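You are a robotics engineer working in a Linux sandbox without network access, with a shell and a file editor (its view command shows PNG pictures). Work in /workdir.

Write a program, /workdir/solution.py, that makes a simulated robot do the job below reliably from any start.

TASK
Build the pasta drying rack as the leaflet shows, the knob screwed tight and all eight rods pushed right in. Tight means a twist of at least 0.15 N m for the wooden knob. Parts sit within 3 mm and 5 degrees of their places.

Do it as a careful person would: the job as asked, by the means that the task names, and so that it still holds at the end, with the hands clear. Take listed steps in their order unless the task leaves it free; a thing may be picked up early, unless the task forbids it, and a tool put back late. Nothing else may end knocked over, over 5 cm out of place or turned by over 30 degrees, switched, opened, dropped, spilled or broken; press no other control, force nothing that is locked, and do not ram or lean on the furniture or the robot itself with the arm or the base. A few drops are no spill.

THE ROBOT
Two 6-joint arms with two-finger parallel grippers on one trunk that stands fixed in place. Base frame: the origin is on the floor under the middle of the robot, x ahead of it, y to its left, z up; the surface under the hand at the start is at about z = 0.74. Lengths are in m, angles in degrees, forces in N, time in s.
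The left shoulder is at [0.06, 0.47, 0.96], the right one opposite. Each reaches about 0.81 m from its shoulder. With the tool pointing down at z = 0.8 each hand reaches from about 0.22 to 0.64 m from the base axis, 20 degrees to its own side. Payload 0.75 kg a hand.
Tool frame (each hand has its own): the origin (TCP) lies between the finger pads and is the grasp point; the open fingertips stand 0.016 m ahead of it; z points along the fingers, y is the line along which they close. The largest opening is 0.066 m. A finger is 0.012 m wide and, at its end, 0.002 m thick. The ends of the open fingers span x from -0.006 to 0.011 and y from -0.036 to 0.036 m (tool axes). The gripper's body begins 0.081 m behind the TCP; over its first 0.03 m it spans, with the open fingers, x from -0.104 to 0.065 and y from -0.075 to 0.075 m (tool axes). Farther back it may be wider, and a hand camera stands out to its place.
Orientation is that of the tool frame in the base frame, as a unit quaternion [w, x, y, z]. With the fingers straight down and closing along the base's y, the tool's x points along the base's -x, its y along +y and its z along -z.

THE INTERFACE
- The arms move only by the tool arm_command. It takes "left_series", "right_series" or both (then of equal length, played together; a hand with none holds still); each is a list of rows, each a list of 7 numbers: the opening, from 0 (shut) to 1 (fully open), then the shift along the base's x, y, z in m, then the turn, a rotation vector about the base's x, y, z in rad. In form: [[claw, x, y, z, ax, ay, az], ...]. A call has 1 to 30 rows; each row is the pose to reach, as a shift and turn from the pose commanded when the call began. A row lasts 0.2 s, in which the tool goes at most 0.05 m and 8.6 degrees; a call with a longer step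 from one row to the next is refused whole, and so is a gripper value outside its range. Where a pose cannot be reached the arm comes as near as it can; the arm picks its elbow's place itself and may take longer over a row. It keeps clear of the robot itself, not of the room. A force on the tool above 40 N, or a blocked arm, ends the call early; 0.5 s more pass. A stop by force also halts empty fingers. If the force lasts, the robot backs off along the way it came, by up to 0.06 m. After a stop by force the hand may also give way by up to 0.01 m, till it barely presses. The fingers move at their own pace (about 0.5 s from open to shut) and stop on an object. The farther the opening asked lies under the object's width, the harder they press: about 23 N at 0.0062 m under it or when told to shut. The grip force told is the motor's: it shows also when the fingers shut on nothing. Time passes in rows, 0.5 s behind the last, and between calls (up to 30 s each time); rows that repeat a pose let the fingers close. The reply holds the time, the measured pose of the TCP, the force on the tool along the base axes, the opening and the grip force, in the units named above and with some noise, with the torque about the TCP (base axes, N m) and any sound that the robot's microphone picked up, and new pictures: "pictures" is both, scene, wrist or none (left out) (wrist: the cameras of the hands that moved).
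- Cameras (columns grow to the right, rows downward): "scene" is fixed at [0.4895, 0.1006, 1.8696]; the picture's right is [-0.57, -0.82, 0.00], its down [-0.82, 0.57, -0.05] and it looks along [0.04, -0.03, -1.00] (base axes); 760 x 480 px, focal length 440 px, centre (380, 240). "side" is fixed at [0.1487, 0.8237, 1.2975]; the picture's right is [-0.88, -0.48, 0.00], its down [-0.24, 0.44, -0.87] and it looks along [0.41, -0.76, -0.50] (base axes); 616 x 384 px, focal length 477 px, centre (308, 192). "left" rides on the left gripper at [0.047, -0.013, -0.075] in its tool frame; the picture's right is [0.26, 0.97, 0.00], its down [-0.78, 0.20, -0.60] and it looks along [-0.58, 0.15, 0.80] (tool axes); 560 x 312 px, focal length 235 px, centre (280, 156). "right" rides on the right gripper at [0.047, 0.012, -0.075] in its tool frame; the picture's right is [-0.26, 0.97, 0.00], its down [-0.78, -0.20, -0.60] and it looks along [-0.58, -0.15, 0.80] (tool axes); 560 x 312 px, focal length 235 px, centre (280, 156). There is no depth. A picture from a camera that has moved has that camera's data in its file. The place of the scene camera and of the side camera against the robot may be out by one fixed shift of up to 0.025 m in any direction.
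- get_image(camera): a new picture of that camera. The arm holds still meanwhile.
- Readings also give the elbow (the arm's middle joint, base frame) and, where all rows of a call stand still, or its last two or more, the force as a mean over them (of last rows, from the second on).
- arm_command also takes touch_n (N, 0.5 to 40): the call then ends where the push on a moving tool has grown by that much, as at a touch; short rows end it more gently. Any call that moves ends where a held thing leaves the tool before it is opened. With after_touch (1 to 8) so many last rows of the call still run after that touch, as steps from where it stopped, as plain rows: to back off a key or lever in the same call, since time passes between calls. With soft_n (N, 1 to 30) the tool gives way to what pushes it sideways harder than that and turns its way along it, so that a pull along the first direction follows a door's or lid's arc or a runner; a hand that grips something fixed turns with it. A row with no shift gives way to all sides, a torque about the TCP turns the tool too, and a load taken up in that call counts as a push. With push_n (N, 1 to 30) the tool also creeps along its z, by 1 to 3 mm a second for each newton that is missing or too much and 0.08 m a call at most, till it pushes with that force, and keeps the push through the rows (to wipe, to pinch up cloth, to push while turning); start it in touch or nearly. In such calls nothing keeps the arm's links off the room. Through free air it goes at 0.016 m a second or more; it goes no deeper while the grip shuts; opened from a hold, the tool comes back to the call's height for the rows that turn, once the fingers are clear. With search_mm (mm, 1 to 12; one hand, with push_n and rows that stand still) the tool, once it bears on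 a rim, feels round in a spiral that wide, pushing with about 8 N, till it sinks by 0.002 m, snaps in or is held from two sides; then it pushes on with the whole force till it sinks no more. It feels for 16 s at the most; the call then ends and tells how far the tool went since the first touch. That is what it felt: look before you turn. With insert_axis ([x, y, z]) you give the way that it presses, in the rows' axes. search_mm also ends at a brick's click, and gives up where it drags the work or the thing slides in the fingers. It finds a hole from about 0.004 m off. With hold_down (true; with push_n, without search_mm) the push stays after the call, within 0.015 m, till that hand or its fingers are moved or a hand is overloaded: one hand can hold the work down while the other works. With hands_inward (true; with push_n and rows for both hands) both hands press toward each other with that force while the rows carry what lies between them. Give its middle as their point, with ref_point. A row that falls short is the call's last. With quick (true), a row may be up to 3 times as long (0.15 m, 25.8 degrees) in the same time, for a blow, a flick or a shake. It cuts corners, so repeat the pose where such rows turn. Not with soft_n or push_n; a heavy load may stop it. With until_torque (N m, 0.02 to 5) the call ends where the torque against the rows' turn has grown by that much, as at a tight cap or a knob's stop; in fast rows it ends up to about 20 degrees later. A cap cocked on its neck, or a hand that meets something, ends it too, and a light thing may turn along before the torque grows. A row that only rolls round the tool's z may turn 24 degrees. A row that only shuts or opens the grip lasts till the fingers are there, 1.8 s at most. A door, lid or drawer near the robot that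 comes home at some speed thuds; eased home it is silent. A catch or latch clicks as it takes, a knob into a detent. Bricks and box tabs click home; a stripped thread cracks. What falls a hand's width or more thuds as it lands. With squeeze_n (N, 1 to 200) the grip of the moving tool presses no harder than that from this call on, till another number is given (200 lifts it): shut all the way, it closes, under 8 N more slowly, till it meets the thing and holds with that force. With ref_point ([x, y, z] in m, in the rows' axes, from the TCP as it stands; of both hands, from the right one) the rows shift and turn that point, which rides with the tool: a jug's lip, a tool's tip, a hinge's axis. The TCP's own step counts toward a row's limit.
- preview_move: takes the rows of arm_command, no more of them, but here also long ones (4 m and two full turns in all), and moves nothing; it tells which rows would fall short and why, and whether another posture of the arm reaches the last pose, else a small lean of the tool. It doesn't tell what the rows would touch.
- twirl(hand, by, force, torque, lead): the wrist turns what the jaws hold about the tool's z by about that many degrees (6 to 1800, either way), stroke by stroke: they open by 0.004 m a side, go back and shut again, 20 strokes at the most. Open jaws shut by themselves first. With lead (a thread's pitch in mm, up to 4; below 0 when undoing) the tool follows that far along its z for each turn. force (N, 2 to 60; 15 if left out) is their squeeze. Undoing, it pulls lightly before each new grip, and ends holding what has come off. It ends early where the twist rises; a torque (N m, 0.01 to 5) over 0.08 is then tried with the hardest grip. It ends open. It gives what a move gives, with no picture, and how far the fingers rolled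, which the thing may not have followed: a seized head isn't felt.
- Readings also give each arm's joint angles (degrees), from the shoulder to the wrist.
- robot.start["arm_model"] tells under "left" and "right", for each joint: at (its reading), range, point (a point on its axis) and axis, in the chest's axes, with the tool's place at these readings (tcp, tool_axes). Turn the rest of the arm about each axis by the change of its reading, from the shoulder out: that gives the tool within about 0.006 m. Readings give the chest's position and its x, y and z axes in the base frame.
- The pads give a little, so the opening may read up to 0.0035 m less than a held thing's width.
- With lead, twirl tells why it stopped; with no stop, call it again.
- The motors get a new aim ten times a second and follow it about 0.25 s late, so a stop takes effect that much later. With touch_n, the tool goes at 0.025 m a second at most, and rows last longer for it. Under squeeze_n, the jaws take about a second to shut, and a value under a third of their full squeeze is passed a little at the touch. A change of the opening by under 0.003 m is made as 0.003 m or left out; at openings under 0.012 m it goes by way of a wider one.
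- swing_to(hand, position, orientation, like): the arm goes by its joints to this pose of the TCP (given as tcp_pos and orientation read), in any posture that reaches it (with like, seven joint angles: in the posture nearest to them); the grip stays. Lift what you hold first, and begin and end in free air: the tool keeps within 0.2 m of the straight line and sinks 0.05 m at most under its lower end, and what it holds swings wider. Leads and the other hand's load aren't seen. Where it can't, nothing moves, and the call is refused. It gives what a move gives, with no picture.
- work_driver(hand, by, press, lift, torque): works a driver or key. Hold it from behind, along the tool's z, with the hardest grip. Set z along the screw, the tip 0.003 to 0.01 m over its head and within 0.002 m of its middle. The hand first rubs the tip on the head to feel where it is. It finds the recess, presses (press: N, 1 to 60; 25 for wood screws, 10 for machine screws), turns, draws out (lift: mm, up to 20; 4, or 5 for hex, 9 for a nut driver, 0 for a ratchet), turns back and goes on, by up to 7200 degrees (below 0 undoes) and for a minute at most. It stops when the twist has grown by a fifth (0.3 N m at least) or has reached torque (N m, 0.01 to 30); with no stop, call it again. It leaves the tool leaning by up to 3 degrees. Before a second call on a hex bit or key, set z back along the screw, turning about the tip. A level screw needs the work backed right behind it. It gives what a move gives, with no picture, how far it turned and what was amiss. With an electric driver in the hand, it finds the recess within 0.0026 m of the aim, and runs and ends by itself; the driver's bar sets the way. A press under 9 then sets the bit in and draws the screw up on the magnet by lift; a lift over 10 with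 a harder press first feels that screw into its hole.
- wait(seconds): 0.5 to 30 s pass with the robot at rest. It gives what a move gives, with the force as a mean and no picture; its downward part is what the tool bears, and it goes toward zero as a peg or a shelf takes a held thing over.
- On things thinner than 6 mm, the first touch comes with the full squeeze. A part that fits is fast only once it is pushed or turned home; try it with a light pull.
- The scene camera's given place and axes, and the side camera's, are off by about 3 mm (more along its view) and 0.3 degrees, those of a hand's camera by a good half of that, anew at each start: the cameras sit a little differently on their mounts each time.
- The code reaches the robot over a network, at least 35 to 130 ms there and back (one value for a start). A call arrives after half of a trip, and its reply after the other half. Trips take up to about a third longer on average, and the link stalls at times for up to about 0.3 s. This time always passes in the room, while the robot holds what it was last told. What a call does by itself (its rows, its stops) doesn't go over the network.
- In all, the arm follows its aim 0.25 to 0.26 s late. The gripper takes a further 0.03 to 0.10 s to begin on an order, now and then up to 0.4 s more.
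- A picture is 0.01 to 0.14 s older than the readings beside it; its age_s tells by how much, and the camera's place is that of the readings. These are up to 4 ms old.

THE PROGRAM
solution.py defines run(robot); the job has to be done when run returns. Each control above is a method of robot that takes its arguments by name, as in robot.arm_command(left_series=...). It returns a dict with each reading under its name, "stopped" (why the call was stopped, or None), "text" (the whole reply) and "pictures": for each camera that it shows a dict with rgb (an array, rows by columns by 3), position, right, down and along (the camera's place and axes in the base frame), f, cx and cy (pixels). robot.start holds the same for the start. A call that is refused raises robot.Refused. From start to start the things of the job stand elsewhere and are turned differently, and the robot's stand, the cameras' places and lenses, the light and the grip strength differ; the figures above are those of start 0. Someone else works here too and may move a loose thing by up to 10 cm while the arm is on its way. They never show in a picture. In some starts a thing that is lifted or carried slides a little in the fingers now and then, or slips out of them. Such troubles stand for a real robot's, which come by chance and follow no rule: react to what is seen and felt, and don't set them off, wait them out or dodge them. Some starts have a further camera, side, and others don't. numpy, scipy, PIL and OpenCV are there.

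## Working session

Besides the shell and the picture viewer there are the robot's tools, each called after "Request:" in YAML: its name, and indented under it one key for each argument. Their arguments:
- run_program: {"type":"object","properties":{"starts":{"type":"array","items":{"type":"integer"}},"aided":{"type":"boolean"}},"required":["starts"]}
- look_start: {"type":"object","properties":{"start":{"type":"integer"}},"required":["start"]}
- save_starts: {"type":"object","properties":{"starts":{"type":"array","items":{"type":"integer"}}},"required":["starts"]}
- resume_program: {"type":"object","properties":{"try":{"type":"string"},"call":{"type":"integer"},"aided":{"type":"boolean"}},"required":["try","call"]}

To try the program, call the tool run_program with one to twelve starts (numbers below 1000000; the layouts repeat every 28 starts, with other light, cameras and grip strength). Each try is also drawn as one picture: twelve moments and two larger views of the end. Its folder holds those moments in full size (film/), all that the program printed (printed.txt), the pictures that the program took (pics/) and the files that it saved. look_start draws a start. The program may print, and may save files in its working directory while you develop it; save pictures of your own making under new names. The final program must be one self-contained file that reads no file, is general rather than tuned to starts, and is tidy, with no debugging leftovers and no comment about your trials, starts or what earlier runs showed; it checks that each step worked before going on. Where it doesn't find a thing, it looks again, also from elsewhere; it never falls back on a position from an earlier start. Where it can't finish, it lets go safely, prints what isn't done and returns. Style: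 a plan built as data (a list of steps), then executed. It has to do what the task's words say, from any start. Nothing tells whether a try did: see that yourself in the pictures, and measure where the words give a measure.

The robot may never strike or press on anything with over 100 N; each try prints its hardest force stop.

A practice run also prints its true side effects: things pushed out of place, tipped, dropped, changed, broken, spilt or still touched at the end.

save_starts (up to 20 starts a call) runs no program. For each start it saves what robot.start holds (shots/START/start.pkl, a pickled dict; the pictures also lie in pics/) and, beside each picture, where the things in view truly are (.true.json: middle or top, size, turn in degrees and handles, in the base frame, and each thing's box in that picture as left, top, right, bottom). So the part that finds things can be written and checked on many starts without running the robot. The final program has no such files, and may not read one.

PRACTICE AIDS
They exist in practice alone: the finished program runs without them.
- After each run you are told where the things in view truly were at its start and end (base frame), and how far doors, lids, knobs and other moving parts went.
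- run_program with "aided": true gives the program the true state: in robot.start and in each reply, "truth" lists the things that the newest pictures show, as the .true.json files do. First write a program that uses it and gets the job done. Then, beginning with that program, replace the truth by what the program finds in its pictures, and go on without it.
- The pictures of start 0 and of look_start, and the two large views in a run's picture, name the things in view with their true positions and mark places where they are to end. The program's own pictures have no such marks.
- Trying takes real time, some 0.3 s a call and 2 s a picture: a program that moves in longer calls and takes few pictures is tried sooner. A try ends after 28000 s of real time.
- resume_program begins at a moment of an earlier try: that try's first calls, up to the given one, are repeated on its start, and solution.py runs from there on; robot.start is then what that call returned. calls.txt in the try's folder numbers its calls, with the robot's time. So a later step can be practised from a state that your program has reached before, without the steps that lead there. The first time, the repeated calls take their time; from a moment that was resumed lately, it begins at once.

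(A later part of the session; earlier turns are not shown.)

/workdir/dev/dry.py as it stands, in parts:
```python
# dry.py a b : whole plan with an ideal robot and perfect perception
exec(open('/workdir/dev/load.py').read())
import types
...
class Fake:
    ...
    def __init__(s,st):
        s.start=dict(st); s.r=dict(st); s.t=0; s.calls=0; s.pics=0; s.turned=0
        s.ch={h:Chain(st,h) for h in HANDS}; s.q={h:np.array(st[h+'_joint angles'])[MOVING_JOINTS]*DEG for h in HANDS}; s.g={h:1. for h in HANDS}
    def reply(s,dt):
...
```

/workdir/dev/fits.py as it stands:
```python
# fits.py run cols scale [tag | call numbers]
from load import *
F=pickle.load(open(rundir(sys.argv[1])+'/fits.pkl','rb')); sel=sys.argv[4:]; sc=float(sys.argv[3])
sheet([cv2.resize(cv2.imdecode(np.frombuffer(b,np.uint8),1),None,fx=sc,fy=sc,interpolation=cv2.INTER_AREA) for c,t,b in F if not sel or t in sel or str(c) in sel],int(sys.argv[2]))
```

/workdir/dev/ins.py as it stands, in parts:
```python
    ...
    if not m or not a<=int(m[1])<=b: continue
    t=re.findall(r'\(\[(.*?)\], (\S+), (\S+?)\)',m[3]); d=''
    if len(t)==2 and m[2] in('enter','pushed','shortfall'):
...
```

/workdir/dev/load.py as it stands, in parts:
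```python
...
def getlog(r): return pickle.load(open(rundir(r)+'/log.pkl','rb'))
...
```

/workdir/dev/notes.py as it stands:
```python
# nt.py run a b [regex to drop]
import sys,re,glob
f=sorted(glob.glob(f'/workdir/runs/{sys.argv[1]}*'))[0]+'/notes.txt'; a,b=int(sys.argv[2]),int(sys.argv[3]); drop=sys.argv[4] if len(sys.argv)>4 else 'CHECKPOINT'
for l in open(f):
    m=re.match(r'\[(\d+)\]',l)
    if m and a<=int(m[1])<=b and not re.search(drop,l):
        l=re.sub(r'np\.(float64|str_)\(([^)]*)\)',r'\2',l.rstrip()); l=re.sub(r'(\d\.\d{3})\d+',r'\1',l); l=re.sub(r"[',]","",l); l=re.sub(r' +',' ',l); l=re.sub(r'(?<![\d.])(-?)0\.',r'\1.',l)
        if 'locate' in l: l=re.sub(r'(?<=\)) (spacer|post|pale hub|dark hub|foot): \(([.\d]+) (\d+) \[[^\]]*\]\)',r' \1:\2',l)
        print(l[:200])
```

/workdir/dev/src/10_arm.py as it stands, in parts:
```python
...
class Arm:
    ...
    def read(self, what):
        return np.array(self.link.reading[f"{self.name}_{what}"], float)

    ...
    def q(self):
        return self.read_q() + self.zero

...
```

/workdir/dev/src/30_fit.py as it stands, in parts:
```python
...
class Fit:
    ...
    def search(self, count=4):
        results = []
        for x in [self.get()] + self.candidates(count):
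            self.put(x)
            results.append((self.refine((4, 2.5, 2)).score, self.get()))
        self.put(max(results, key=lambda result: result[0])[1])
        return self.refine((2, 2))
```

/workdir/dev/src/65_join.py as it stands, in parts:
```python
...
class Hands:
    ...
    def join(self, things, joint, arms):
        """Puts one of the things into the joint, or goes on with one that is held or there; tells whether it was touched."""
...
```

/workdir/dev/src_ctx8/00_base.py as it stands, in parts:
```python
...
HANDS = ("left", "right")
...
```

Request:
run_program:
  starts: [151,152,154,155,156,158,159,161,162,164,165,166]
  aided: true

```text
start 151: the program ran to its end; ended at 2321 s after 1135 calls; force stops 0; side effects: none; picture: runs/032_start151/film.png
truly, at the start (base frame, m): marble foot middle [0.579, 0.044, 0.752], turned 50.0 degrees; square post middle [0.722, 0.269, 0.886], turned -78.0 degrees; pale hub middle [0.629, -0.155, 0.753], turned 22.0 degrees; green spacer middle [0.617, -0.241, 0.751], turned -130.0 degrees; dark hub middle [0.712, 0.372, 0.753], turned 5.0 degrees; rod middle [0.511, 0.337, 0.76], turned -117.0 degrees; rod middle [0.493, 0.301, 0.76], turned -117.0 degrees; rod middle [0.475, 0.266, 0.76], turned -117.0 degrees; rod middle [0.457, 0.23, 0.76], turned -117.0 degrees; rod middle [0.42, -0.22, 0.76], turned -94.0 degrees; rod middle [0.418, -0.26, 0.76], turned -94.0 degrees; rod middle [0.415, -0.3, 0.76], turned -94.0 degrees; rod middle [0.412, -0.34, 0.76], turned -94.0 degrees; wooden knob middle [0.503, -0.442, 0.755], turned 60.0 degrees; rod rest middle [0.416, -0.28, 0.749], turned -94.0 degrees; rod rest middle [0.484, 0.284, 0.749], turned -117.0 degrees
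truly, at the end (base frame, m): marble foot middle [0.34, 0.092, 0.752], turned 41.0 degrees; square post middle [0.34, 0.092, 0.88], turned 131.0 degrees; pale hub middle [0.34, 0.092, 0.942], turned 41.0 degrees; green spacer middle [0.34, 0.092, 0.966], turned -139.0 degrees; dark hub middle [0.34, 0.092, 0.99], turned -94.0 degrees; rod middle [0.242, 0.1, 0.986], turned -95.0 degrees; rod middle [0.347, 0.191, 0.986], turned 177.0 degrees; rod middle [0.415, 0.155, 0.938], turned 131.0 degrees; rod middle [0.275, 0.166, 0.938], turned -139.0 degrees; rod middle [0.405, 0.018, 0.938], turned -140.0 degrees; rod middle [0.265, 0.029, 0.938], turned 131.0 degrees; rod middle [0.335, -0.006, 0.986], turned -4.0 degrees; rod middle [0.438, 0.084, 0.986], turned -101.0 degrees; wooden knob middle [0.34, 0.092, 1.018], turned 74.0 degrees; rod rest middle [0.416, -0.28, 0.749], turned -93.0 degrees
The rack is built.

start 152: the program ran to its end; ended at 2091 s after 1101 calls; force stops 0; side effects: none; picture: runs/032_start152/film.png
truly, at the start (base frame, m): marble foot middle [0.476, 0.054, 0.752], turned 140.0 degrees; square post middle [0.721, 0.18, 0.886], turned -83.0 degrees; pale hub middle [0.653, -0.355, 0.753], turned 96.0 degrees; green spacer middle [0.535, -0.163, 0.751], turned -162.0 degrees; dark hub middle [0.749, 0.392, 0.753], turned 27.0 degrees; rod middle [0.587, 0.331, 0.76], turned -103.0 degrees; rod middle [0.578, 0.292, 0.76], turned -103.0 degrees; rod middle [0.569, 0.253, 0.76], turned -103.0 degrees; rod middle [0.56, 0.214, 0.76], turned -103.0 degrees; rod middle [0.488, -0.268, 0.76], turned -79.0 degrees; rod middle [0.495, -0.307, 0.76], turned -79.0 degrees; rod middle [0.502, -0.347, 0.76], turned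 -79.0 degrees; rod middle [0.51, -0.386, 0.76], turned -79.0 degrees; wooden knob middle [0.731, -0.382, 0.755], turned 42.0 degrees; rod rest middle [0.499, -0.327, 0.749], turned -79.0 degrees
truly, at the end (base frame, m): marble foot middle [0.344, 0.095, 0.752], turned 137.0 degrees; square post middle [0.344, 0.095, 0.88], turned 137.0 degrees; pale hub middle [0.344, 0.096, 0.942], turned 137.0 degrees; green spacer middle [0.344, 0.095, 0.966], turned 137.0 degrees; dark hub middle [0.344, 0.096, 0.99], turned -88.0 degrees; rod middle [0.442, 0.098, 0.986], turned 92.0 degrees; rod middle [0.343, 0.194, 0.986], turned -179.0 degrees; rod middle [0.413, 0.166, 0.939], turned 136.0 degrees; rod middle [0.274, 0.164, 0.939], turned -135.0 degrees; rod middle [0.416, 0.027, 0.938], turned 45.0 degrees; rod middle [0.276, 0.024, 0.938], turned -43.0 degrees; rod middle [0.346, -0.004, 0.986], turned 0.0 degrees; rod middle [0.246, 0.093, 0.986], turned -88.0 degrees; wooden knob middle [0.344, 0.095, 1.018], turned 110.0 degrees; rod rest middle [0.498, -0.325, 0.749], turned -79.0 degrees
The rack is built.

start 154: the program ran to its end; ended at 2070 s after 987 calls; force stops 0; side effects: none; picture: runs/032_start154/film.png
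truly, at the start (base frame, m): marble foot middle [0.485, 0.013, 0.752], turned 47.0 degrees; square post middle [0.653, 0.185, 0.886], turned -82.0 degrees; pale hub middle [0.578, -0.17, 0.753], turned -136.0 degrees; green spacer middle [0.766, -0.398, 0.751], turned -157.0 degrees; dark hub middle [0.634, 0.378, 0.753], turned 22.0 degrees; rod middle [0.393, 0.356, 0.76], turned -58.0 degrees; rod middle [0.415, 0.323, 0.76], turned -58.0 degrees; rod middle [0.436, 0.289, 0.76], turned -58.0 degrees; rod middle [0.457, 0.255, 0.76], turned -58.0 degrees; rod middle [0.378, -0.161, 0.76], turned -76.0 degrees; rod middle [0.388, -0.2, 0.76], turned -76.0 degrees; rod middle [0.398, -0.238, 0.76], turned -76.0 degrees; rod middle [0.408, -0.277, 0.76], turned -76.0 degrees; wooden knob middle [0.618, -0.272, 0.755], turned -94.0 degrees; rod rest middle [0.425, 0.306, 0.749], turned -58.0 degrees; rod rest middle [0.393, -0.219, 0.749], turned -76.0 degrees
truly, at the end (base frame, m): marble foot middle [0.351, 0.099, 0.752], turned 38.0 degrees; square post middle [0.351, 0.099, 0.88], turned 128.0 degrees; pale hub middle [0.35, 0.099, 0.942], turned -53.0 degrees; green spacer middle [0.35, 0.099, 0.966], turned -144.0 degrees; dark hub middle [0.351, 0.099, 0.99], turned -7.0 degrees; rod middle [0.254, 0.112, 0.986], turned 82.0 degrees; rod middle [0.366, 0.196, 0.986], turned -8.0 degrees; rod middle [0.43, 0.156, 0.938], turned -54.0 degrees; rod middle [0.291, 0.177, 0.938], turned -136.0 degrees; rod middle [0.412, 0.022, 0.938], turned 38.0 degrees; rod middle [0.272, 0.039, 0.938], turned -49.0 degrees; rod middle [0.337, 0.002, 0.986], turned 173.0 degrees; rod middle [0.448, 0.086, 0.986], turned -7.0 degrees; wooden knob middle [0.351, 0.099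, 1.018], turned -126.0 degrees; rod rest middle [0.425, 0.306, 0.749], turned -57.0 degrees
The rack is built.

start 155: the program ran to its end; ended at 521 s after 204 calls; force stops 0; side effects: sp post is still touched; picture: runs/032_start155/film.png
truly, at the start (base frame, m): marble foot middle [0.613, -0.103, 0.752], turned 25.0 degrees; square post middle [0.693, 0.265, 0.886], turned -88.0 degrees; pale hub middle [0.48, -0.481, 0.753], turned 90.0 degrees; green spacer middle [0.404, -0.055, 0.751], turned -132.0 degrees; dark hub middle [0.561, 0.084, 0.753], turned 70.0 degrees; rod middle [0.396, 0.355, 0.76], turned -98.0 degrees; rod middle [0.391, 0.315, 0.76], turned -98.0 degrees; rod middle [0.385, 0.276, 0.76], turned -98.0 degrees; rod middle [0.379, 0.236, 0.76], turned -98.0 degrees; rod middle [0.427, -0.26, 0.76], turned -98.0 degrees; rod middle [0.422, -0.299, 0.76], turned -98.0 degrees; rod middle [0.416, -0.339, 0.76], turned -98.0 degrees; rod middle [0.411, -0.379, 0.76], turned -98.0 degrees; wooden knob middle [0.566, -0.472, 0.755], turned 167.0 degrees; rod rest middle [0.419, -0.319, 0.749], turned -98.0 degrees; rod rest middle [0.388, 0.295, 0.749], turned -98.0 degrees
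truly, at the end (base frame, m): marble foot middle [0.323, -0.08, 0.752], turned 20.0 degrees; square post middle [0.27, 0.517, 1.035], turned -75.0 degrees; pale hub middle [0.48, -0.481, 0.753], turned 90.0 degrees; green spacer middle [0.404, 0.126, 0.751], turned -76.0 degrees; dark hub middle [0.561, 0.084, 0.753], turned 70.0 degrees; rod middle [0.396, 0.355, 0.76], turned -98.0 degrees; rod middle [0.391, 0.315, 0.76], turned -98.0 degrees; rod middle [0.385, 0.276, 0.76], turned -98.0 degrees; rod middle [0.379, 0.236, 0.76], turned -98.0 degrees; rod middle [0.427, -0.26, 0.76], turned -98.0 degrees; rod middle [0.422, -0.299, 0.76], turned -98.0 degrees; rod middle [0.416, -0.339, 0.76], turned -98.0 degrees; rod middle [0.411, -0.379, 0.76], turned -98.0 degrees; wooden knob middle [0.566, -0.472, 0.755], turned 167.0 degrees; rod rest middle [0.419, -0.319, 0.749], turned -98.0 degrees; rod rest middle [0.388, 0.295, 0.749], turned -98.0 degrees
Stopped: the post and its place are not both to be seen. Not done: stand the post in the foot; slide the pale hub onto the post; slide the spacer onto the post; slide the dark hub onto the post; set the knob on the post; screw the knob tight; push rod 1 into the pale hub; push rod 2 into the pale hub; push rod 3 into the pale hub; push rod 4 into the pale hub; push rod 1 into the dark hub; push rod 2 into the dark hub; push rod 3 into the dark hub; push rod 4 into the dark hub; check the rods.

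start 156: the program ran to its end; ended at 1801 s after 986 calls; force stops 0; side effects: none; picture: runs/032_start156/film.png
truly, at the start (base frame, m): marble foot middle [0.449, 0.121, 0.752], turned -176.0 degrees; square post middle [0.669, 0.369, 0.886], turned -112.0 degrees; pale hub middle [0.521, -0.156, 0.753], turned -179.0 degrees; green spacer middle [0.572, -0.075, 0.751], turned 160.0 degrees; dark hub middle [0.61, 0.214, 0.753], turned 159.0 degrees; rod middle [0.408, 0.422, 0.76], turned -118.0 degrees; rod middle [0.389, 0.387, 0.76], turned -118.0 degrees; rod middle [0.371, 0.351, 0.76], turned -118.0 degrees; rod middle [0.352, 0.316, 0.76], turned -118.0 degrees; rod middle [0.358, -0.154, 0.76], turned -82.0 degrees; rod middle [0.364, -0.193, 0.76], turned -82.0 degrees; rod middle [0.37, -0.233, 0.76], turned -82.0 degrees; rod middle [0.375, -0.273, 0.76], turned -82.0 degrees; wooden knob middle [0.716, -0.229, 0.755], turned 179.0 degrees; rod rest middle [0.367, -0.213, 0.749], turned -82.0 degrees; rod rest middle [0.38, 0.369, 0.749], turned -118.0 degrees
truly, at the end (base frame, m): marble foot middle [0.292, 0.066, 0.752], turned -178.0 degrees; square post middle [0.292, 0.066, 0.88], turned -177.0 degrees; pale hub middle [0.293, 0.066, 0.942], turned -178.0 degrees; green spacer middle [0.292, 0.066, 0.966], turned -177.0 degrees; dark hub middle [0.293, 0.066, 0.99], turned 138.0 degrees; rod middle [0.219, 0.132, 0.986], turned -133.0 degrees; rod middle [0.359, 0.138, 0.986], turned 137.0 degrees; rod middle [0.391, 0.07, 0.939], turned 93.0 degrees; rod middle [0.289, 0.164, 0.938], turned -171.0 degrees; rod middle [0.297, -0.032, 0.939], turned -178.0 degrees; rod middle [0.195, 0.061, 0.938],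 turned 94.0 degrees; rod middle [0.226, -0.006, 0.986], turned -42.0 degrees; rod middle [0.366, 0.0, 0.987], turned 46.0 degrees; wooden knob middle [0.292, 0.066, 1.018], turned -156.0 degrees; rod rest middle [0.379, 0.366, 0.749], turned -119.0 degrees
The rack is built.

start 158: the program ran to its end; ended at 5340 s after 2500 calls; force stops 0; side effects: none; picture: runs/032_start158/film.png
truly, at the start (base frame, m): marble foot middle [0.529, -0.018, 0.752], turned 21.0 degrees; square post middle [0.643, 0.297, 0.886], turned -89.0 degrees; pale hub middle [0.775, -0.367, 0.753], turned -133.0 degrees; green spacer middle [0.657, -0.326, 0.751], turned -4.0 degrees; dark hub middle [0.542, 0.16, 0.753], turned 46.0 degrees; rod middle [0.459, 0.394, 0.76], turned -101.0 degrees; rod middle [0.452, 0.355, 0.76], turned -101.0 degrees; rod middle [0.444, 0.315, 0.76], turned -101.0 degrees; rod middle [0.437, 0.276, 0.76], turned -101.0 degrees; rod middle [0.461, -0.212, 0.76], turned -98.0 degrees; rod middle [0.456, -0.251, 0.76], turned -98.0 degrees; rod middle [0.45, -0.291, 0.76], turned -98.0 degrees; rod middle [0.445, -0.33, 0.76], turned -98.0 degrees; wooden knob middle [0.438, -0.401, 0.755], turned -66.0 degrees; rod rest middle [0.453, -0.271, 0.749], turned -98.0 degrees; rod rest middle [0.448, 0.335, 0.749], turned -101.0 degrees
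truly, at the end (base frame, m): marble foot middle [0.326, 0.069, 0.752], turned 9.0 degrees; square post middle [0.326, 0.069, 0.88], turned -170.0 degrees; pale hub middle [0.327, 0.07, 0.942], turned -80.0 degrees; green spacer middle [0.327, 0.069, 0.966], turned 100.0 degrees; dark hub middle [0.326, 0.07, 0.99], turned -125.0 degrees; rod middle [0.246, 0.127, 0.986], turned -124.0 degrees; rod middle [0.383, 0.15, 0.986], turned 145.0 degrees; rod middle [0.424, 0.085, 0.939], turned 100.0 degrees; rod middle [0.31, 0.167, 0.939], turned -169.0 degrees; rod middle [0.343, -0.028, 0.938], turned -178.0 degrees; rod middle [0.229, 0.053, 0.938], turned 8.0 degrees; rod middle [0.269, -0.012, 0.986], turned 146.0 degrees; rod middle [0.407, 0.013, 0.986], turned 52.0 degrees; wooden knob middle [0.326, 0.069, 1.018], turned -66.0 degrees; rod rest middle [0.448, 0.332, 0.749], turned -101.0 degrees
The rack is built.

start 159: the program ran to its end; ended at 594 s after 244 calls; force stops 0; side effects: sp post is still touched; picture: runs/032_start159/film.png
truly, at the start (base frame, m): marble foot middle [0.444, -0.04, 0.752], turned 20.0 degrees; square post middle [0.695, 0.266, 0.886], turned -56.0 degrees; pale hub middle [0.545, -0.466, 0.753], turned 135.0 degrees; green spacer middle [0.58, -0.104, 0.751], turned 108.0 degrees; dark hub middle [0.486, 0.482, 0.753], turned -96.0 degrees; rod middle [0.376, 0.358, 0.76], turned -95.0 degrees; rod middle [0.373, 0.318, 0.76], turned -95.0 degrees; rod middle [0.37, 0.278, 0.76], turned -95.0 degrees; rod middle [0.367, 0.238, 0.76], turned -95.0 degrees; rod middle [0.429, -0.234, 0.76], turned -103.0 degrees; rod middle [0.42, -0.273, 0.76], turned -103.0 degrees; rod middle [0.411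, -0.312, 0.76], turned -103.0 degrees; rod middle [0.402, -0.351, 0.76], turned -103.0 degrees; wooden knob middle [0.65, -0.469, 0.755], turned 132.0 degrees; rod rest middle [0.416, -0.293, 0.749], turned -103.0 degrees; rod rest middle [0.372, 0.298, 0.749], turned -95.0 degrees
truly, at the end (base frame, m): marble foot middle [0.323, -0.07, 0.752], turned 17.0 degrees; square post middle [0.271, 0.514, 1.072], turned 17.0 degrees; pale hub middle [0.545, -0.466, 0.753], turned 135.0 degrees; green spacer middle [0.58, -0.104, 0.751], turned 108.0 degrees; dark hub middle [0.486, 0.482, 0.753], turned -96.0 degrees; rod middle [0.376, 0.358, 0.76], turned -95.0 degrees; rod middle [0.373, 0.318, 0.76], turned -95.0 degrees; rod middle [0.37, 0.278, 0.76], turned -95.0 degrees; rod middle [0.367, 0.238, 0.76], turned -95.0 degrees; rod middle [0.429, -0.234, 0.76], turned -103.0 degrees; rod middle [0.42, -0.273, 0.76], turned -103.0 degrees; rod middle [0.411, -0.312, 0.76], turned -103.0 degrees; rod middle [0.402, -0.351, 0.76], turned -103.0 degrees; wooden knob middle [0.65, -0.469, 0.755], turned 132.0 degrees; rod rest middle [0.372, 0.298, 0.749], turned -95.0 degrees; rod rest middle [0.416, -0.293, 0.749], turned -103.0 degrees
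Stopped: the post and its place are not both to be seen. Not done: stand the post in the foot; slide the pale hub onto the post; slide the spacer onto the post; slide the dark hub onto the post; set the knob on the post; screw the knob tight; push rod 1 into the pale hub; push rod 2 into the pale hub; push rod 3 into the pale hub; push rod 4 into the pale hub; push rod 1 into the dark hub; push rod 2 into the dark hub; push rod 3 into the dark hub; push rod 4 into the dark hub; check the rods.

start 161: the program ran to its end; ended at 1028 s after 447 calls; force stops 1, the hardest at 40 N; side effects: none; picture: runs/032_start161/film.png
truly, at the start (base frame, m): marble foot middle [0.454, 0.031, 0.752], turned 100.0 degrees; square post middle [0.661, 0.225, 0.886], turned -106.0 degrees; pale hub middle [0.608, 0.029, 0.753], turned -100.0 degrees; green spacer middle [0.551, -0.506, 0.751], turned -32.0 degrees; dark hub middle [0.686, 0.336, 0.753], turned -12.0 degrees; rod middle [0.412, 0.3, 0.76], turned -86.0 degrees; rod middle [0.415, 0.26, 0.76], turned -86.0 degrees; rod middle [0.418, 0.22, 0.76], turned -86.0 degrees; rod middle [0.421, 0.181, 0.76], turned -86.0 degrees; rod middle [0.545, -0.185, 0.76], turned -79.0 degrees; rod middle [0.553, -0.224, 0.76], turned -79.0 degrees; rod middle [0.561, -0.264, 0.76], turned -79.0 degrees; rod middle [0.569, -0.303, 0.76], turned -79.0 degrees; wooden knob middle [0.622, -0.526, 0.755], turned 140.0 degrees; rod rest middle [0.557, -0.244, 0.749], turned -79.0 degrees; rod rest middle [0.417, 0.24, 0.749], turned -86.0 degrees
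truly, at the end (base frame, m): marble foot middle [0.316, -0.077, 0.752], turned 97.0 degrees; square post middle [0.316, -0.077, 0.88], turned -173.0 degrees; pale hub middle [0.317, -0.077, 0.942], turned -172.0 degrees; green spacer middle [0.317, -0.077, 0.966], turned -82.0 degrees; dark hub middle [0.317, -0.077, 0.99], turned -38.0 degrees; rod middle [0.412, 0.3, 0.76], turned -86.0 degrees; rod middle [0.415, 0.26, 0.76], turned -86.0 degrees; rod middle [0.418, 0.22, 0.76], turned -86.0 degrees; rod middle [0.421, 0.181, 0.76], turned -86.0 degrees; rod middle [0.545, -0.185, 0.76], turned -79.0 degrees; rod middle [0.553, -0.224, 0.76], turned -79.0 degrees; rod middle [0.561, -0.264, 0.76], turned -79.0 degrees; rod middle [0.569, -0.303, 0.76], turned -79.0 degrees; wooden knob middle [0.375, -0.184, 0.756], turned -120.0 degrees
Stopped: the knob is not where it was. Not done: set the knob on the post; screw the knob tight; push rod 1 into the pale hub; push rod 2 into the pale hub; push rod 3 into the pale hub; push rod 4 into the pale hub; push rod 1 into the dark hub; push rod 2 into the dark hub; push rod 3 into the dark hub; push rod 4 into the dark hub; check the rods.

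start 162: the program ran to its end; ended at 2019 s after 1009 calls; force stops 0; side effects: none; picture: runs/032_start162/film.png
truly, at the start (base frame, m): marble foot middle [0.401, -0.042, 0.752], turned -22.0 degrees; square post middle [0.663, 0.269, 0.886], turned -65.0 degrees; pale hub middle [0.645, -0.372, 0.753], turned -170.0 degrees; green spacer middle [0.509, -0.438, 0.751], turned -67.0 degrees; dark hub middle [0.436, 0.164, 0.753], turned -155.0 degrees; rod middle [0.451, 0.363, 0.76], turned -87.0 degrees; rod middle [0.453, 0.323, 0.76], turned -87.0 degrees; rod middle [0.455, 0.283, 0.76], turned -87.0 degrees; rod middle [0.458, 0.244, 0.76], turned -87.0 degrees; rod middle [0.419, -0.238, 0.76], turned -70.0 degrees; rod middle [0.433, -0.275, 0.76], turned -70.0 degrees; rod middle [0.447, -0.313, 0.76], turned -70.0 degrees; rod middle [0.461, -0.35, 0.76], turned -70.0 degrees; wooden knob middle [0.75, -0.425, 0.755], turned 118.0 degrees; rod rest middle [0.44, -0.294, 0.749], turned -70.0 degrees; rod rest middle [0.454, 0.303, 0.749], turned -87.0 degrees
truly, at the end (base frame, m): marble foot middle [0.315, -0.079, 0.752], turned -23.0 degrees; square post middle [0.314, -0.079, 0.88], turned -113.0 degrees; pale hub middle [0.314, -0.079, 0.942], turned 156.0 degrees; green spacer middle [0.315, -0.078, 0.966], turned 156.0 degrees; dark hub middle [0.314, -0.079, 0.99], turned 112.0 degrees; rod middle [0.405, -0.043, 0.986], turned 113.0 degrees; rod middle [0.278, 0.013, 0.986], turned -157.0 degrees; rod middle [0.224, -0.039, 0.938], turned -121.0 degrees; rod middle [0.353, 0.012, 0.938], turned 158.0 degrees; rod middle [0.273, -0.168, 0.939], turned -24.0 degrees; rod middle [0.405, -0.117, 0.938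], turned 66.0 degrees; rod middle [0.353, -0.169, 0.986], turned 23.0 degrees; rod middle [0.222, -0.114, 0.986], turned -69.0 degrees; wooden knob middle [0.314, -0.079, 1.018], turned -152.0 degrees; rod rest middle [0.454, 0.301, 0.749], turned -87.0 degrees; rod rest middle [0.44, -0.292, 0.749], turned -70.0 degrees
The rack is built.

start 164: the program ran to its end; ended at 2156 s after 1074 calls; force stops 0; side effects: none; picture: runs/032_start164/film.png
truly, at the start (base frame, m): marble foot middle [0.514, -0.046, 0.752], turned -21.0 degrees; square post middle [0.665, 0.252, 0.886], turned -81.0 degrees; pale hub middle [0.576, -0.317, 0.753], turned 83.0 degrees; green spacer middle [0.688, -0.347, 0.751], turned 89.0 degrees; dark hub middle [0.434, 0.142, 0.753], turned -133.0 degrees; rod middle [0.436, 0.378, 0.76], turned -80.0 degrees; rod middle [0.443, 0.338, 0.76], turned -80.0 degrees; rod middle [0.45, 0.299, 0.76], turned -80.0 degrees; rod middle [0.457, 0.259, 0.76], turned -80.0 degrees; rod middle [0.392, -0.212, 0.76], turned -82.0 degrees; rod middle [0.398, -0.251, 0.76], turned -82.0 degrees; rod middle [0.403, -0.291, 0.76], turned -82.0 degrees; rod middle [0.408, -0.331, 0.76], turned -82.0 degrees; wooden knob middle [0.492, -0.422, 0.755], turned -115.0 degrees; rod rest middle [0.4, -0.271, 0.749], turned -82.0 degrees; rod rest middle [0.446, 0.318, 0.749], turned -80.0 degrees
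truly, at the end (base frame, m): marble foot middle [0.324, -0.081, 0.752], turned -20.0 degrees; square post middle [0.324, -0.081, 0.88], turned 160.0 degrees; pale hub middle [0.324, -0.082, 0.942], turned -20.0 degrees; green spacer middle [0.324, -0.081, 0.966], turned 70.0 degrees; dark hub middle [0.324, -0.081, 0.99], turned -65.0 degrees; rod middle [0.414, -0.041, 0.986], turned 115.0 degrees; rod middle [0.283, 0.008, 0.986], turned -154.0 degrees; rod middle [0.231, -0.049, 0.938], turned -110.0 degrees; rod middle [0.359, 0.011, 0.938], turned -20.0 degrees; rod middle [0.289, -0.174, 0.938], turned -27.0 degrees; rod middle [0.417, -0.115, 0.939], turned 69.0 degrees; rod middle [0.365, -0.17, 0.986], turned 25.0 degrees; rod middle [0.234, -0.124, 0.986], turned -64.0 degrees; wooden knob middle [0.324, -0.081, 1.018], turned 120.0 degrees; rod rest middle [0.446, 0.318, 0.749], turned -80.0 degrees; rod rest middle [0.4, -0.271, 0.749], turned -82.0 degrees
The rack is built.

start 165: the program ran to its end; ended at 1271 s after 668 calls; force stops 0; side effects: none; picture: runs/032_start165/film.png
truly, at the start (base frame, m): marble foot middle [0.468, -0.093, 0.752], turned 90.0 degrees; square post middle [0.523, 0.126, 0.886], turned -101.0 degrees; pale hub middle [0.696, -0.38, 0.753], turned 150.0 degrees; green spacer middle [0.651, -0.153, 0.751], turned -2.0 degrees; dark hub middle [0.657, 0.266, 0.753], turned -88.0 degrees; rod middle [0.493, 0.353, 0.76], turned -111.0 degrees; rod middle [0.479, 0.315, 0.76], turned -111.0 degrees; rod middle [0.465, 0.278, 0.76], turned -111.0 degrees; rod middle [0.451, 0.24, 0.76], turned -111.0 degrees; rod middle [0.429, -0.244, 0.76], turned -107.0 degrees; rod middle [0.418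, -0.283, 0.76], turned -107.0 degrees; rod middle [0.406, -0.321, 0.76], turned -107.0 degrees; rod middle [0.395, -0.359, 0.76], turned -107.0 degrees; wooden knob middle [0.509, -0.454, 0.755], turned -35.0 degrees; rod rest middle [0.412, -0.302, 0.749], turned -107.0 degrees; post holder middle [0.523, 0.126, 0.755], turned -101.0 degrees
truly, at the end (base frame, m): marble foot middle [0.296, -0.065, 0.752], turned 91.0 degrees; square post middle [0.296, -0.065, 0.88], turned -180.0 degrees; pale hub middle [0.296, -0.066, 0.942], turned -179.0 degrees; green spacer middle [0.296, -0.066, 0.966], turned 90.0 degrees; dark hub middle [0.296, -0.066, 0.99], turned -135.0 degrees; rod middle [0.227, -0.136, 0.988], turned -46.0 degrees; rod middle [0.367, 0.002, 0.986], turned 134.0 degrees; rod middle [0.198, -0.068, 0.938], turned -90.0 degrees; rod middle [0.298, 0.033, 0.938], turned 180.0 degrees; rod middle [0.298, -0.164, 0.939], turned -180.0 degrees; rod middle [0.394, -0.063, 0.938], turned -90.0 degrees; rod middle [0.405, -0.325, 0.76], turned -106.0 degrees; rod middle [0.394, -0.364, 0.76], turned -107.0 degrees; wooden knob middle [0.296, -0.065, 1.018], turned 2.0 degrees; rod rest middle [0.411, -0.305, 0.749], turned -107.0 degrees; rod rest middle [0.47, 0.292, 0.749], turned -111.0 degrees
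Stopped: the rod 2 is out of reach. Not done: push rod 3 into the dark hub; push rod 4 into the dark hub; check the rods.

start 166: the program ran to its end; ended at 2618 s after 1259 calls; force stops 0; side effects: none; picture: runs/032_start166/film.png
truly, at the start (base frame, m): marble foot middle [0.413, 0.031, 0.752], turned -73.0 degrees; square post middle [0.681, 0.244, 0.886], turned -55.0 degrees; pale hub middle [0.623, 0.013, 0.753], turned 111.0 degrees; green spacer middle [0.572, -0.116, 0.751], turned 68.0 degrees; dark hub middle [0.777, 0.401, 0.753], turned -60.0 degrees; rod middle [0.421, 0.317, 0.76], turned -97.0 degrees; rod middle [0.416, 0.278, 0.76], turned -97.0 degrees; rod middle [0.412, 0.238, 0.76], turned -97.0 degrees; rod middle [0.407, 0.198, 0.76], turned -97.0 degrees; rod middle [0.458, -0.198, 0.76], turned -82.0 degrees; rod middle [0.464, -0.237, 0.76], turned -82.0 degrees; rod middle [0.469, -0.277, 0.76], turned -82.0 degrees; rod middle [0.474, -0.317, 0.76], turned -82.0 degrees; wooden knob middle [0.49, -0.478, 0.755], turned 171.0 degrees; rod rest middle [0.466, -0.257, 0.749], turned -82.0 degrees; rod rest middle [0.414, 0.258, 0.749], turned -97.0 degrees
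truly, at the end (base frame, m): marble foot middle [0.324, -0.064, 0.752], turned -71.0 degrees; square post middle [0.324, -0.064, 0.88], turned -71.0 degrees; pale hub middle [0.324, -0.064, 0.942], turned 109.0 degrees; green spacer middle [0.324, -0.064, 0.966], turned 19.0 degrees; dark hub middle [0.324, -0.064, 0.99], turned -117.0 degrees; rod middle [0.235, -0.022, 0.986], turned -118.0 degrees; rod middle [0.368, 0.024, 0.986], turned 153.0 degrees; rod middle [0.417, -0.034, 0.938], turned 108.0 degrees; rod middle [0.293, 0.03, 0.938], turned 19.0 degrees; rod middle [0.356, -0.157, 0.938], turned 19.0 degrees; rod middle [0.231, -0.097, 0.938], turned -64.0 degrees; rod middle [0.281, -0.152, 0.986], turned -27.0 degrees; rod middle [0.412, -0.108, 0.986], turned 63.0 degrees; wooden knob middle [0.324, -0.064, 1.018], turned 55.0 degrees; rod rest middle [0.414, 0.261, 0.749], turned -97.0 degrees
Stopped: the rod 3 cannot be reached to push it home. Not done: check the rods.
```

```bash
cd /workdir; for s in 151 152 154 155 156 158 159 161 162 164 165 166; do echo "== $s: $(grep -E 'TROUBLE|STOP' runs/032_start$s/notes.txt | sed 's/TROUBLE //; s/the //g' | cut -c1-70 | tr '\n' ';' | cut -c1-700)"; done
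```

```text
== 151: [60] foot did not come along ;[404] STOP arm_command stopped in row 5 (left hand): torque grew by am;
== 152: [85] post and its place are not both to be seen ;[103] post and its place are not both to be seen ;[418] STOP arm_command stopped in row 5 (left hand): torque grew by am;
== 154: [380] STOP arm_command stopped in row 5 (left hand): torque grew by am;[646] rod 6 and its place are not both to be seen ;[662] right hand cannot reach there ;
== 155: [112] post and its place are not both to be seen ;[130] post and its place are not both to be seen ;[148] post and its place are not both to be seen ;[166] post and its place are not both to be seen ;[184] post and its place are not both to be seen ;[202] post and its place are not both to be seen ;
== 156: [363] STOP arm_command stopped in row 5 (left hand): torque grew by am;
== 158: [65] foot did not come along ;[492] STOP arm_command stopped in row 5 (left hand): torque grew by am;[781] rod 6 does not go in ;[961] rod 7 and its place are not both to be seen ;[979] rod 7 and its place are not both to be seen ;[1521] fingers have no room at rod 4 ;[1952] rod 4 does not go right home ;
== 159: [57] foot did not come along ;[116] post and its place are not both to be seen ;[142] post and its place are not both to be seen ;[168] post and its place are not both to be seen ;[194] post and its place are not both to be seen ;[220] post and its place are not both to be seen ;[242] post and its place are not both to be seen ;
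== 161: [61] STOP arm_command stopped in row 5 (left hand): force on tool pass;[65] left arm was stopped in row 5 (left hand): force on tool passed i;[116] post and its place are not both to be seen ;[334] knob is not where it was ;[356] fingers have no room at knob ;[382] knob is not where it was ;[411] fingers have no room at knob ;[432] knob is not in its place ;[446] knob is not where it was ;
== 162: [82] post and its place are not both to be seen ;[100] post and its place are not both to be seen ;[414] STOP arm_command stopped in row 5 (right hand): torque grew by a;
== 164: [64] foot did not come along ;[413] STOP arm_command stopped in row 5 (right hand): torque grew by a;
== 165: [363] STOP arm_command stopped in row 5 (right hand): torque grew by a;[640] rod 2 is out of reach ;[648] rod 2 is out of reach ;[653] rod 1 is out of reach ;[658] rod 1 is out of reach ;[663] rod 1 is out of reach ;[668] rod 2 is out of reach ;
== 166: [84] post and its place are not both to be seen ;[408] STOP arm_command stopped in row 5 (right hand): torque grew by a;[834] rod 3 cannot be reached to push it home ;[869] rod 3 cannot be reached to push it home ;[1016] rod 3 cannot be reached to push it home ;[1085] rod 3 cannot be reached to push it home ;[1120] rod 3 cannot be reached to push it home ;[1258] rod 3 cannot be reached to push it home ;
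```

```bash
cd /workdir; python3 dev/notes.py 032_start155 92 131 'review|CHECK|settle' | cut -c1-170; echo; python3 dev/notes.py 032_start152 66 125 'review|CHECK|settle' | cut -c1-170;  echo; python3 dev/notes.py 032_start151 50 68 'CHECK|settle' | cut -c1-170; python3 dev/fits.py 032_start155 4 0.35 112 130 
```

```text
[94] locate [left] 1.5 {post: (.78 153 [-.7 -1.3 .9 .0 -.0 1.3])}
[96] locate [left] 1.5 {post: (.85 225 [-.2 .3 .4 .1 -.1 -.9])}
[98] locate [left] .7 {post: (.85 190 [.5 .1 .1 .1 -.3 -.2])}
[99] closed post 23.2 32.9 [ .54 .97 -.09] ([.693 .264 .886] -88.0 1)
[101] locate [left] 1.0 {post: (.78 150 [-.3 -.8 -.1 -.4 -.0 .7])}
[103] vantage right .3 ([.0 .0] False 16 141 .0)
[110] locate [left right] 1 {post: (.75 143 [.0 -.1 .1 .2 .3 -.1]) foot:0}
[110] locate [left right] 4 {post: (.75 142 [.0 -.1 .1 .2 .3 -.1]) foot:0}
[110] locate [left right] 9 {post: (.75 143 [-.0 -.1 .1 .1 .3 -.1]) foot:0}
[112] locate [left right] 1 {post: (.75 142 [.1 -.1 .0 .2 .3 -.1]) foot:0}
[112] locate [left right] 4 {post: (.75 143 [.1 -.1 .0 .2 .3 -.1]) foot:0}
[112] locate [left right] 9 {post: (.76 147 [.2 -.1 -.1 .1 .0 -.1]) foot:0}
[112] TROUBLE the post and its place are not both to be seen
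[120] vantage right .3 ([.0 .0] False 16 141 .0)
[128] locate [left right] 1 {post: (.83 169 [2.1 -.1 2.6 .8 .2 -.4]) foot:0}
[128] locate [left right] 4 {post: (.87 173 [2.3 -.1 2.5 .7 -.5 -.4]) foot:0}
[128] locate [left right] 9 {post: (.87 173 [2.3 -.1 2.5 .7 -.5 -.4]) foot:0}
[130] locate [left right] 1 {post: (.84 171 [2.1 -.1 2.6 .8 .2 -.4]) foot:0}
[130] locate [left right] 4 {post: (.84 171 [2.0 -.1 2.8 .8 .2 -.4]) foot:0}
[130] locate [left right] 9 {post: (.84 169 [2.0 -.0 2.8 .8 .2 -.4]) foot:0}
[130] TROUBLE the post and its place are not both to be seen

[66] locate [left] 1.5 {post: (.81 135 [.2 -1.5 .5 -.2 -.2 -3.0])}
[68] locate [left] 1.5 {post: (.84 117 [1.1 .8 .5 -.1 .0 4.8])}
[70] locate [left] .7 {post: (.83 150 [-1.4 -.5 -.8 .1 .1 -2.9])}
[71] closed post 23.2 32.2 [ 1.72 -.53 -.79] ([.721 .18 .887] -83.0 0)
[73] locate [left] 1.0 {post: (.74 114 [-.6 -.5 -.6 .8 .6 .6])}
[75] vantage right .3 ([.0 .0] False 16 139 .0)
[83] locate [left right] 1 {post: (.69 107 [.7 -.4 -.8 .9 .4 -.5]) foot:0}
[83] locate [left right] 4 {post: (.73 110 [2.5 -.4 -2.7 .9 1.2 -.4]) foot:0}
[83] locate [left right] 9 {post: (.73 110 [2.5 -.4 -2.8 .9 1.3 -.4]) foot:0}
[85] locate [left right] 1 {post: (.68 107 [.9 -.4 -1.0 .8 -.1 -.5]) foot:0}
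[85] locate [left right] 4 {post: (.73 110 [2.6 -.4 -2.9 .9 1.4 -.4]) foot:0}
[85] locate [left right] 9 {post: (.72 110 [2.8 -.4 -3.1 .8 1.5 -.4]) foot:0}
[85] TROUBLE the post and its place are not both to be seen
[93] vantage right .5 ([.0 .0] False 16 139 .0)
[101] locate [left right] 1 {post: (.65 101 [1.1 -.0 -1.3 .6 .6 -.3]) foot:0}
[101] locate [left right] 4 {post: (.73 113 [2.8 -.4 -3.1 .7 1.3 -.5]) foot:0}
[101] locate [left right] 9 {post: (.73 113 [2.8 -.4 -3.1 .7 1.3 -.5]) foot:0}
[103] locate [left right] 1 {post: (.66 105 [.6 -.3 -1.0 .5 -.8 -.5]) foot:0}
[103] locate [left right] 4 {post: (.74 114 [2.8 -.4 -3.1 .6 1.3 -.5]) foot:0}
[103] locate [left right] 9 {post: (.72 113 [2.8 -.4 -3.1 .6 1.4 -.5]) foot:0}
[103] TROUBLE the post and its place are not both to be seen
[111] vantage right 1.0 ([.0 .0] False 16 180 .0)
[117] locate [left right] 1 {post: (.73 271 [-.7 .6 1.1 -1.7 -.8 -.8]) foot:.85}
[117] misfit 23.6 3.5 2.0 43 ([.343 .093 .922] 136.0 1) ([.343 .093 .922] 136.0 1)
[124] locate [left right] 1 {post: (.73 256 [-.2 .0 -.2 -.7 .2 -.2]) foot:.9}
[124] misfit .5 4.1 .9 20 ([.344 .096 .899] 134.0 0) ([.344 .096 .899] 134.0 0)

[53] dragged [.56 .03 .74] [10.33 10.98 2.05] ([.57 .039 .752] 51.0 0)
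[54] dragged [.54 . .74] [-1.71 -.41 3.69] ([.537 .006 .752] 51.0 0)
[55] dragged [.44 .04 .74] [-18.96 -1.52 -8.14] ([.522 .011 .752] 50.0 0)
[56] dragged [.34 .09 .74] [-18.11 5.74 -15.6 ] ([.522 .011 .752] 50.0 0)
[60] locate [left] 5 {foot: (.19 29 [27.6 -11.6 .2 -.0 -.0 -.3])}
[60] locate [left] 15 {foot: (.11 15 [-.1 .4 -.0 -.0 .0 .5])}
[60] TROUBLE the foot did not come along
[67] review spacer 1.74
[67] review dark hub 1.83
[67] review knob 1.39
[67] review pale hub 1.7
[67] review post 1.5
[68] search scene [(foot 1.8 [.528 .014 .74])]
```

View /workdir/pics/m1.png

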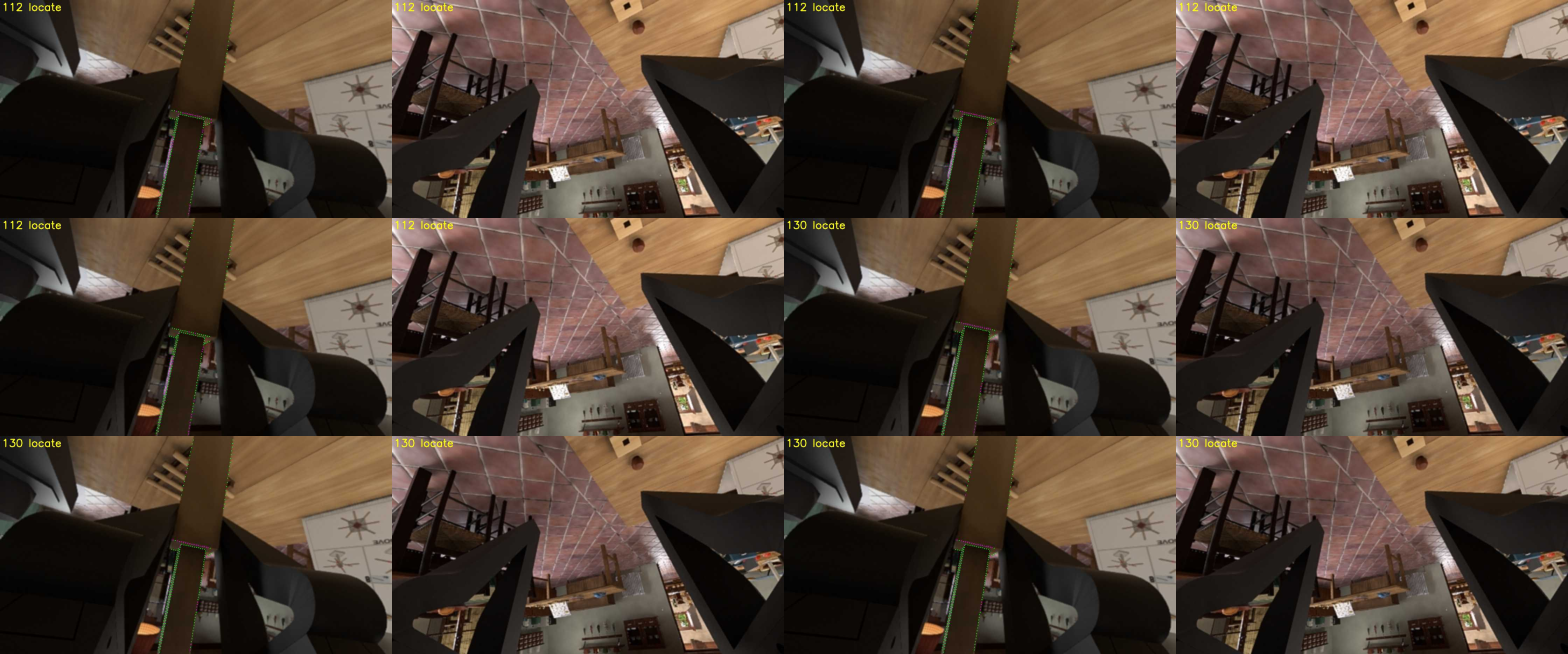

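```bash
cd /workdir; cat > dev/drags.py <<'E'
exec(open('/workdir/dev/load.py').read())
import re
for d in sorted(glob.glob(f'/workdir/runs/{sys.argv[1]}*')):
    L=getlog(d.split('/')[-1]); out=[]
    for l in open(d+'/notes.txt'):
        m=re.match(r'\[(\d+)\] dragged \[(.*?)\] \[(.*?)\] (.*)',l)
        if m:
            i=int(m[1]); h=[h for h in HANDS if h+'_series' in L[i][1]][0]; r=L[i][2]; q=r[h+'_joint angles']; t=re.search(r'\[(.*?)\]',m[4])
            out.append(f"{i}{h[0]} t{180-q[1]-q[3]-q[5]:.0f} {np.array(m[3].split(),float).round().astype(int).tolist()} F{np.round(r[h+'_ft_force']).astype(int).tolist()}".replace(', ',','))
        elif re.search(r'TROUBLE.*come along|STOP.*(force on|blocked)',l): out.append('!!'+l.split()[1])
    if out and (len(sys.argv)<3 or d[-3:] in sys.argv[2:]): print(d[-3:],' | '.join(out))
E
python3 dev/drags.py 032; python3 dev/notes.py 032_start161 41 66 'review|CHECK' | cut -c1-150
```

```text
151 53l t24 [10,11,2] F[16,6,8] | 54l t24 [-2,0,4] F[-3,19,6] | 55l t-3 [-19,-2,-8] F[-8,10,3] | 56l t-3 [-18,6,-16] F[5,-7,-1] | !!TROUBLE | 82l t8 [-3,0,1] F[20,-15,9] | 83l t-0 [-1,3,0] F[18,-11,9] | 84l t-0 [-1,3,1] F[12,-5,6] | 85l t-0 [0,2,1] F[16,-8,6]
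152 51l t0 [-2,1,-1] F[19,-9,6] | 52l t1 [-1,3,-1] F[11,1,7] | 53l t1 [0,3,0] F[13,-1,7] | 54l t1 [0,4,0] F[11,2,5]
154 53l t0 [-5,2,1] F[8,-3,9] | 54l t-1 [-2,1,0] F[8,-3,5] | 55l t-1 [-1,3,0] F[10,-4,6] | 56l t-1 [0,3,0] F[10,-4,6]
155 79r t8 [-5,3,2] F[2,-9,6] | 80r t-0 [0,-4,2] F[3,-13,8] | 81r t0 [1,-3,2] F[9,-7,7] | 82r t0 [1,-3,2] F[9,-9,6]
156 55l t-1 [-1,1,2] F[12,5,5] | 56l t-1 [-7,-2,2] F[9,4,6] | 57l t-1 [0,1,3] F[11,6,8] | 58l t-1 [-2,2,3] F[6,13,6]
158 58r t13 [-12,6,-2] F[4,-9,10] | 59r t10 [-26,15,3] F[7,6,13] | 60r t6 [-13,7,1] F[14,6,12] | 61r t2 [-35,8,-17] F[4,10,-2] | !!TROUBLE | 90l t1 [-4,0,1] F[-6,-1,8] | 91l t1 [-2,0,2] F[5,-12,9] | 92l t1 [1,2,4] F[6,12,9] | 93l t1 [2,1,4] F[11,8,11] | 158r t35 [1,1,3] F[16,3,5] | 159r t28 [-1,1,3] F[-19,-3,3] | 160r t22 [1,1,2] F[13,3,5]
159 50r t-1 [-10,4,5] F[10,5,14] | 51r t-2 [-9,4,5] F[7,4,14] | 52r t-1 [-9,3,5] F[3,-1,13] | 53r t-4 [-22,-3,-14] F[-1,-1,0] | !!TROUBLE | 78r t-1 [-1,-3,1] F[2,-4,7] | 79r t-1 [0,-2,2] F[14,12,12] | 80r t-1 [0,-3,2] F[12,7,8] | 81r t-1 [0,-2,2] F[12,9,8]
161 59l t2 [-2,1,2] F[0,22,8] | 60l t2 [26,21,1] F[18,12,11] | !!STOP | 82r t1 [-1,-1,0] F[12,9,6] | 83r t0 [-1,-3,1] F[13,10,8] | 84r t0 [-1,-3,1] F[16,16,10] | 85r t0 [0,-2,1] F[13,11,7]
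162 49r t-2 [-2,-1,0] F[13,6,6] | 50r t-2 [0,-3,1] F[14,6,9] | 51r t-2 [0,-3,0] F[16,6,8] | 52r t-2 [1,-3,1] F[18,8,10]
164 57r t-5 [-25,3,-20] F[-8,-11,-1] | 58r t-5 [-25,0,-21] F[0,1,-2] | 59r t-5 [-24,-3,-21] F[5,7,-2] | 60r t-4 [-23,-5,-17] F[2,3,-1] | !!TROUBLE | 84r t13 [16,-21,0] F[15,-15,10] | 85r t15 [1,-2,2] F[2,-8,7] | 86r t-2 [0,-4,0] F[7,-5,6] | 87r t-1 [1,-5,1] F[8,-6,8]
165 49r t0 [-4,0,0] F[4,-8,5] | 50r t0 [-1,-2,-1] F[18,3,9] | 51r t0 [-1,-3,0] F[9,-7,3] | 52r t0 [-2,-2,0] F[10,-6,6]
166 51l t1 [7,6,-1] F[20,0,9] | 52l t1 [5,2,2] F[13,6,5] | 53l t3 [10,4,0] F[21,-5,9] | 54l t5 [11,3,1] F[21,-11,4] | 130l t37 [0,1,0] F[3,-3,0] | 131l t31 [-1,2,-1] F[-6,4,2] | 132l t25 [-1,3,-1] F[-1,0,1] | 223l t34 [-4,1,-2] F[-18,2,2] | 224l t28 [-3,0,-3] F[-18,3,1] | 225l t23 [-1,0,-4] F[8,-1,3]
[41] cal view right 258 [ .24 -.37 -.96 -.3 .06 .65] {rod 4: .93 rod 2: .6 rod 3: .62 post: .82 foot: .85 holder: .8 rod 8: .53 dark hub: .54 rod 5: .
[43] adjust {rod 4: .71 rod 2: .85 rod 1: .87 knob: .64 rod 3: .75 post: .79 spacer: .73 foot: .81 holder: .87 dark hub: .74 rod 5: .46 rod 7: .5 rod 
[43] adjust {rod 4: .72 rod 2: .85 rod 1: .87 knob: .69 rod 3: .75 post: .79 spacer: .73 foot: .82 holder: .87 dark hub: .73 rod 5: .45 rod 7: .5 rod 
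[43] STEP bring the foot within reach 148.4 38
[44] drag left [[.459 .035] [.424 .008] [.389 -.018] [.354 -.045] [.319 -.072]] []
[48] locate [left] 2 {foot: (.95 154 [-.2 .3 -.1 -.2 .1 -.2])}
[56] settle 3 [.04 .06 1.87]
[59] dragged [.42 .01 .74] [-1.51 1.14 2.11] ([.421 .011 .752] 100.0 0)
[60] dragged [ .39 -.02 .74] [26.42 20.71 1.36] ([.414 .005 .752] 100.0 0)
[61] STOP arm_command stopped in row 5 (left hand): the force on the tool passed its limit at 40 N (the readings are from after the stop); the command
[65] TROUBLE the left arm was stopped in row 5 (left hand): the force on the tool passed its limit at 40 N (the readings are from after the stop); the
```

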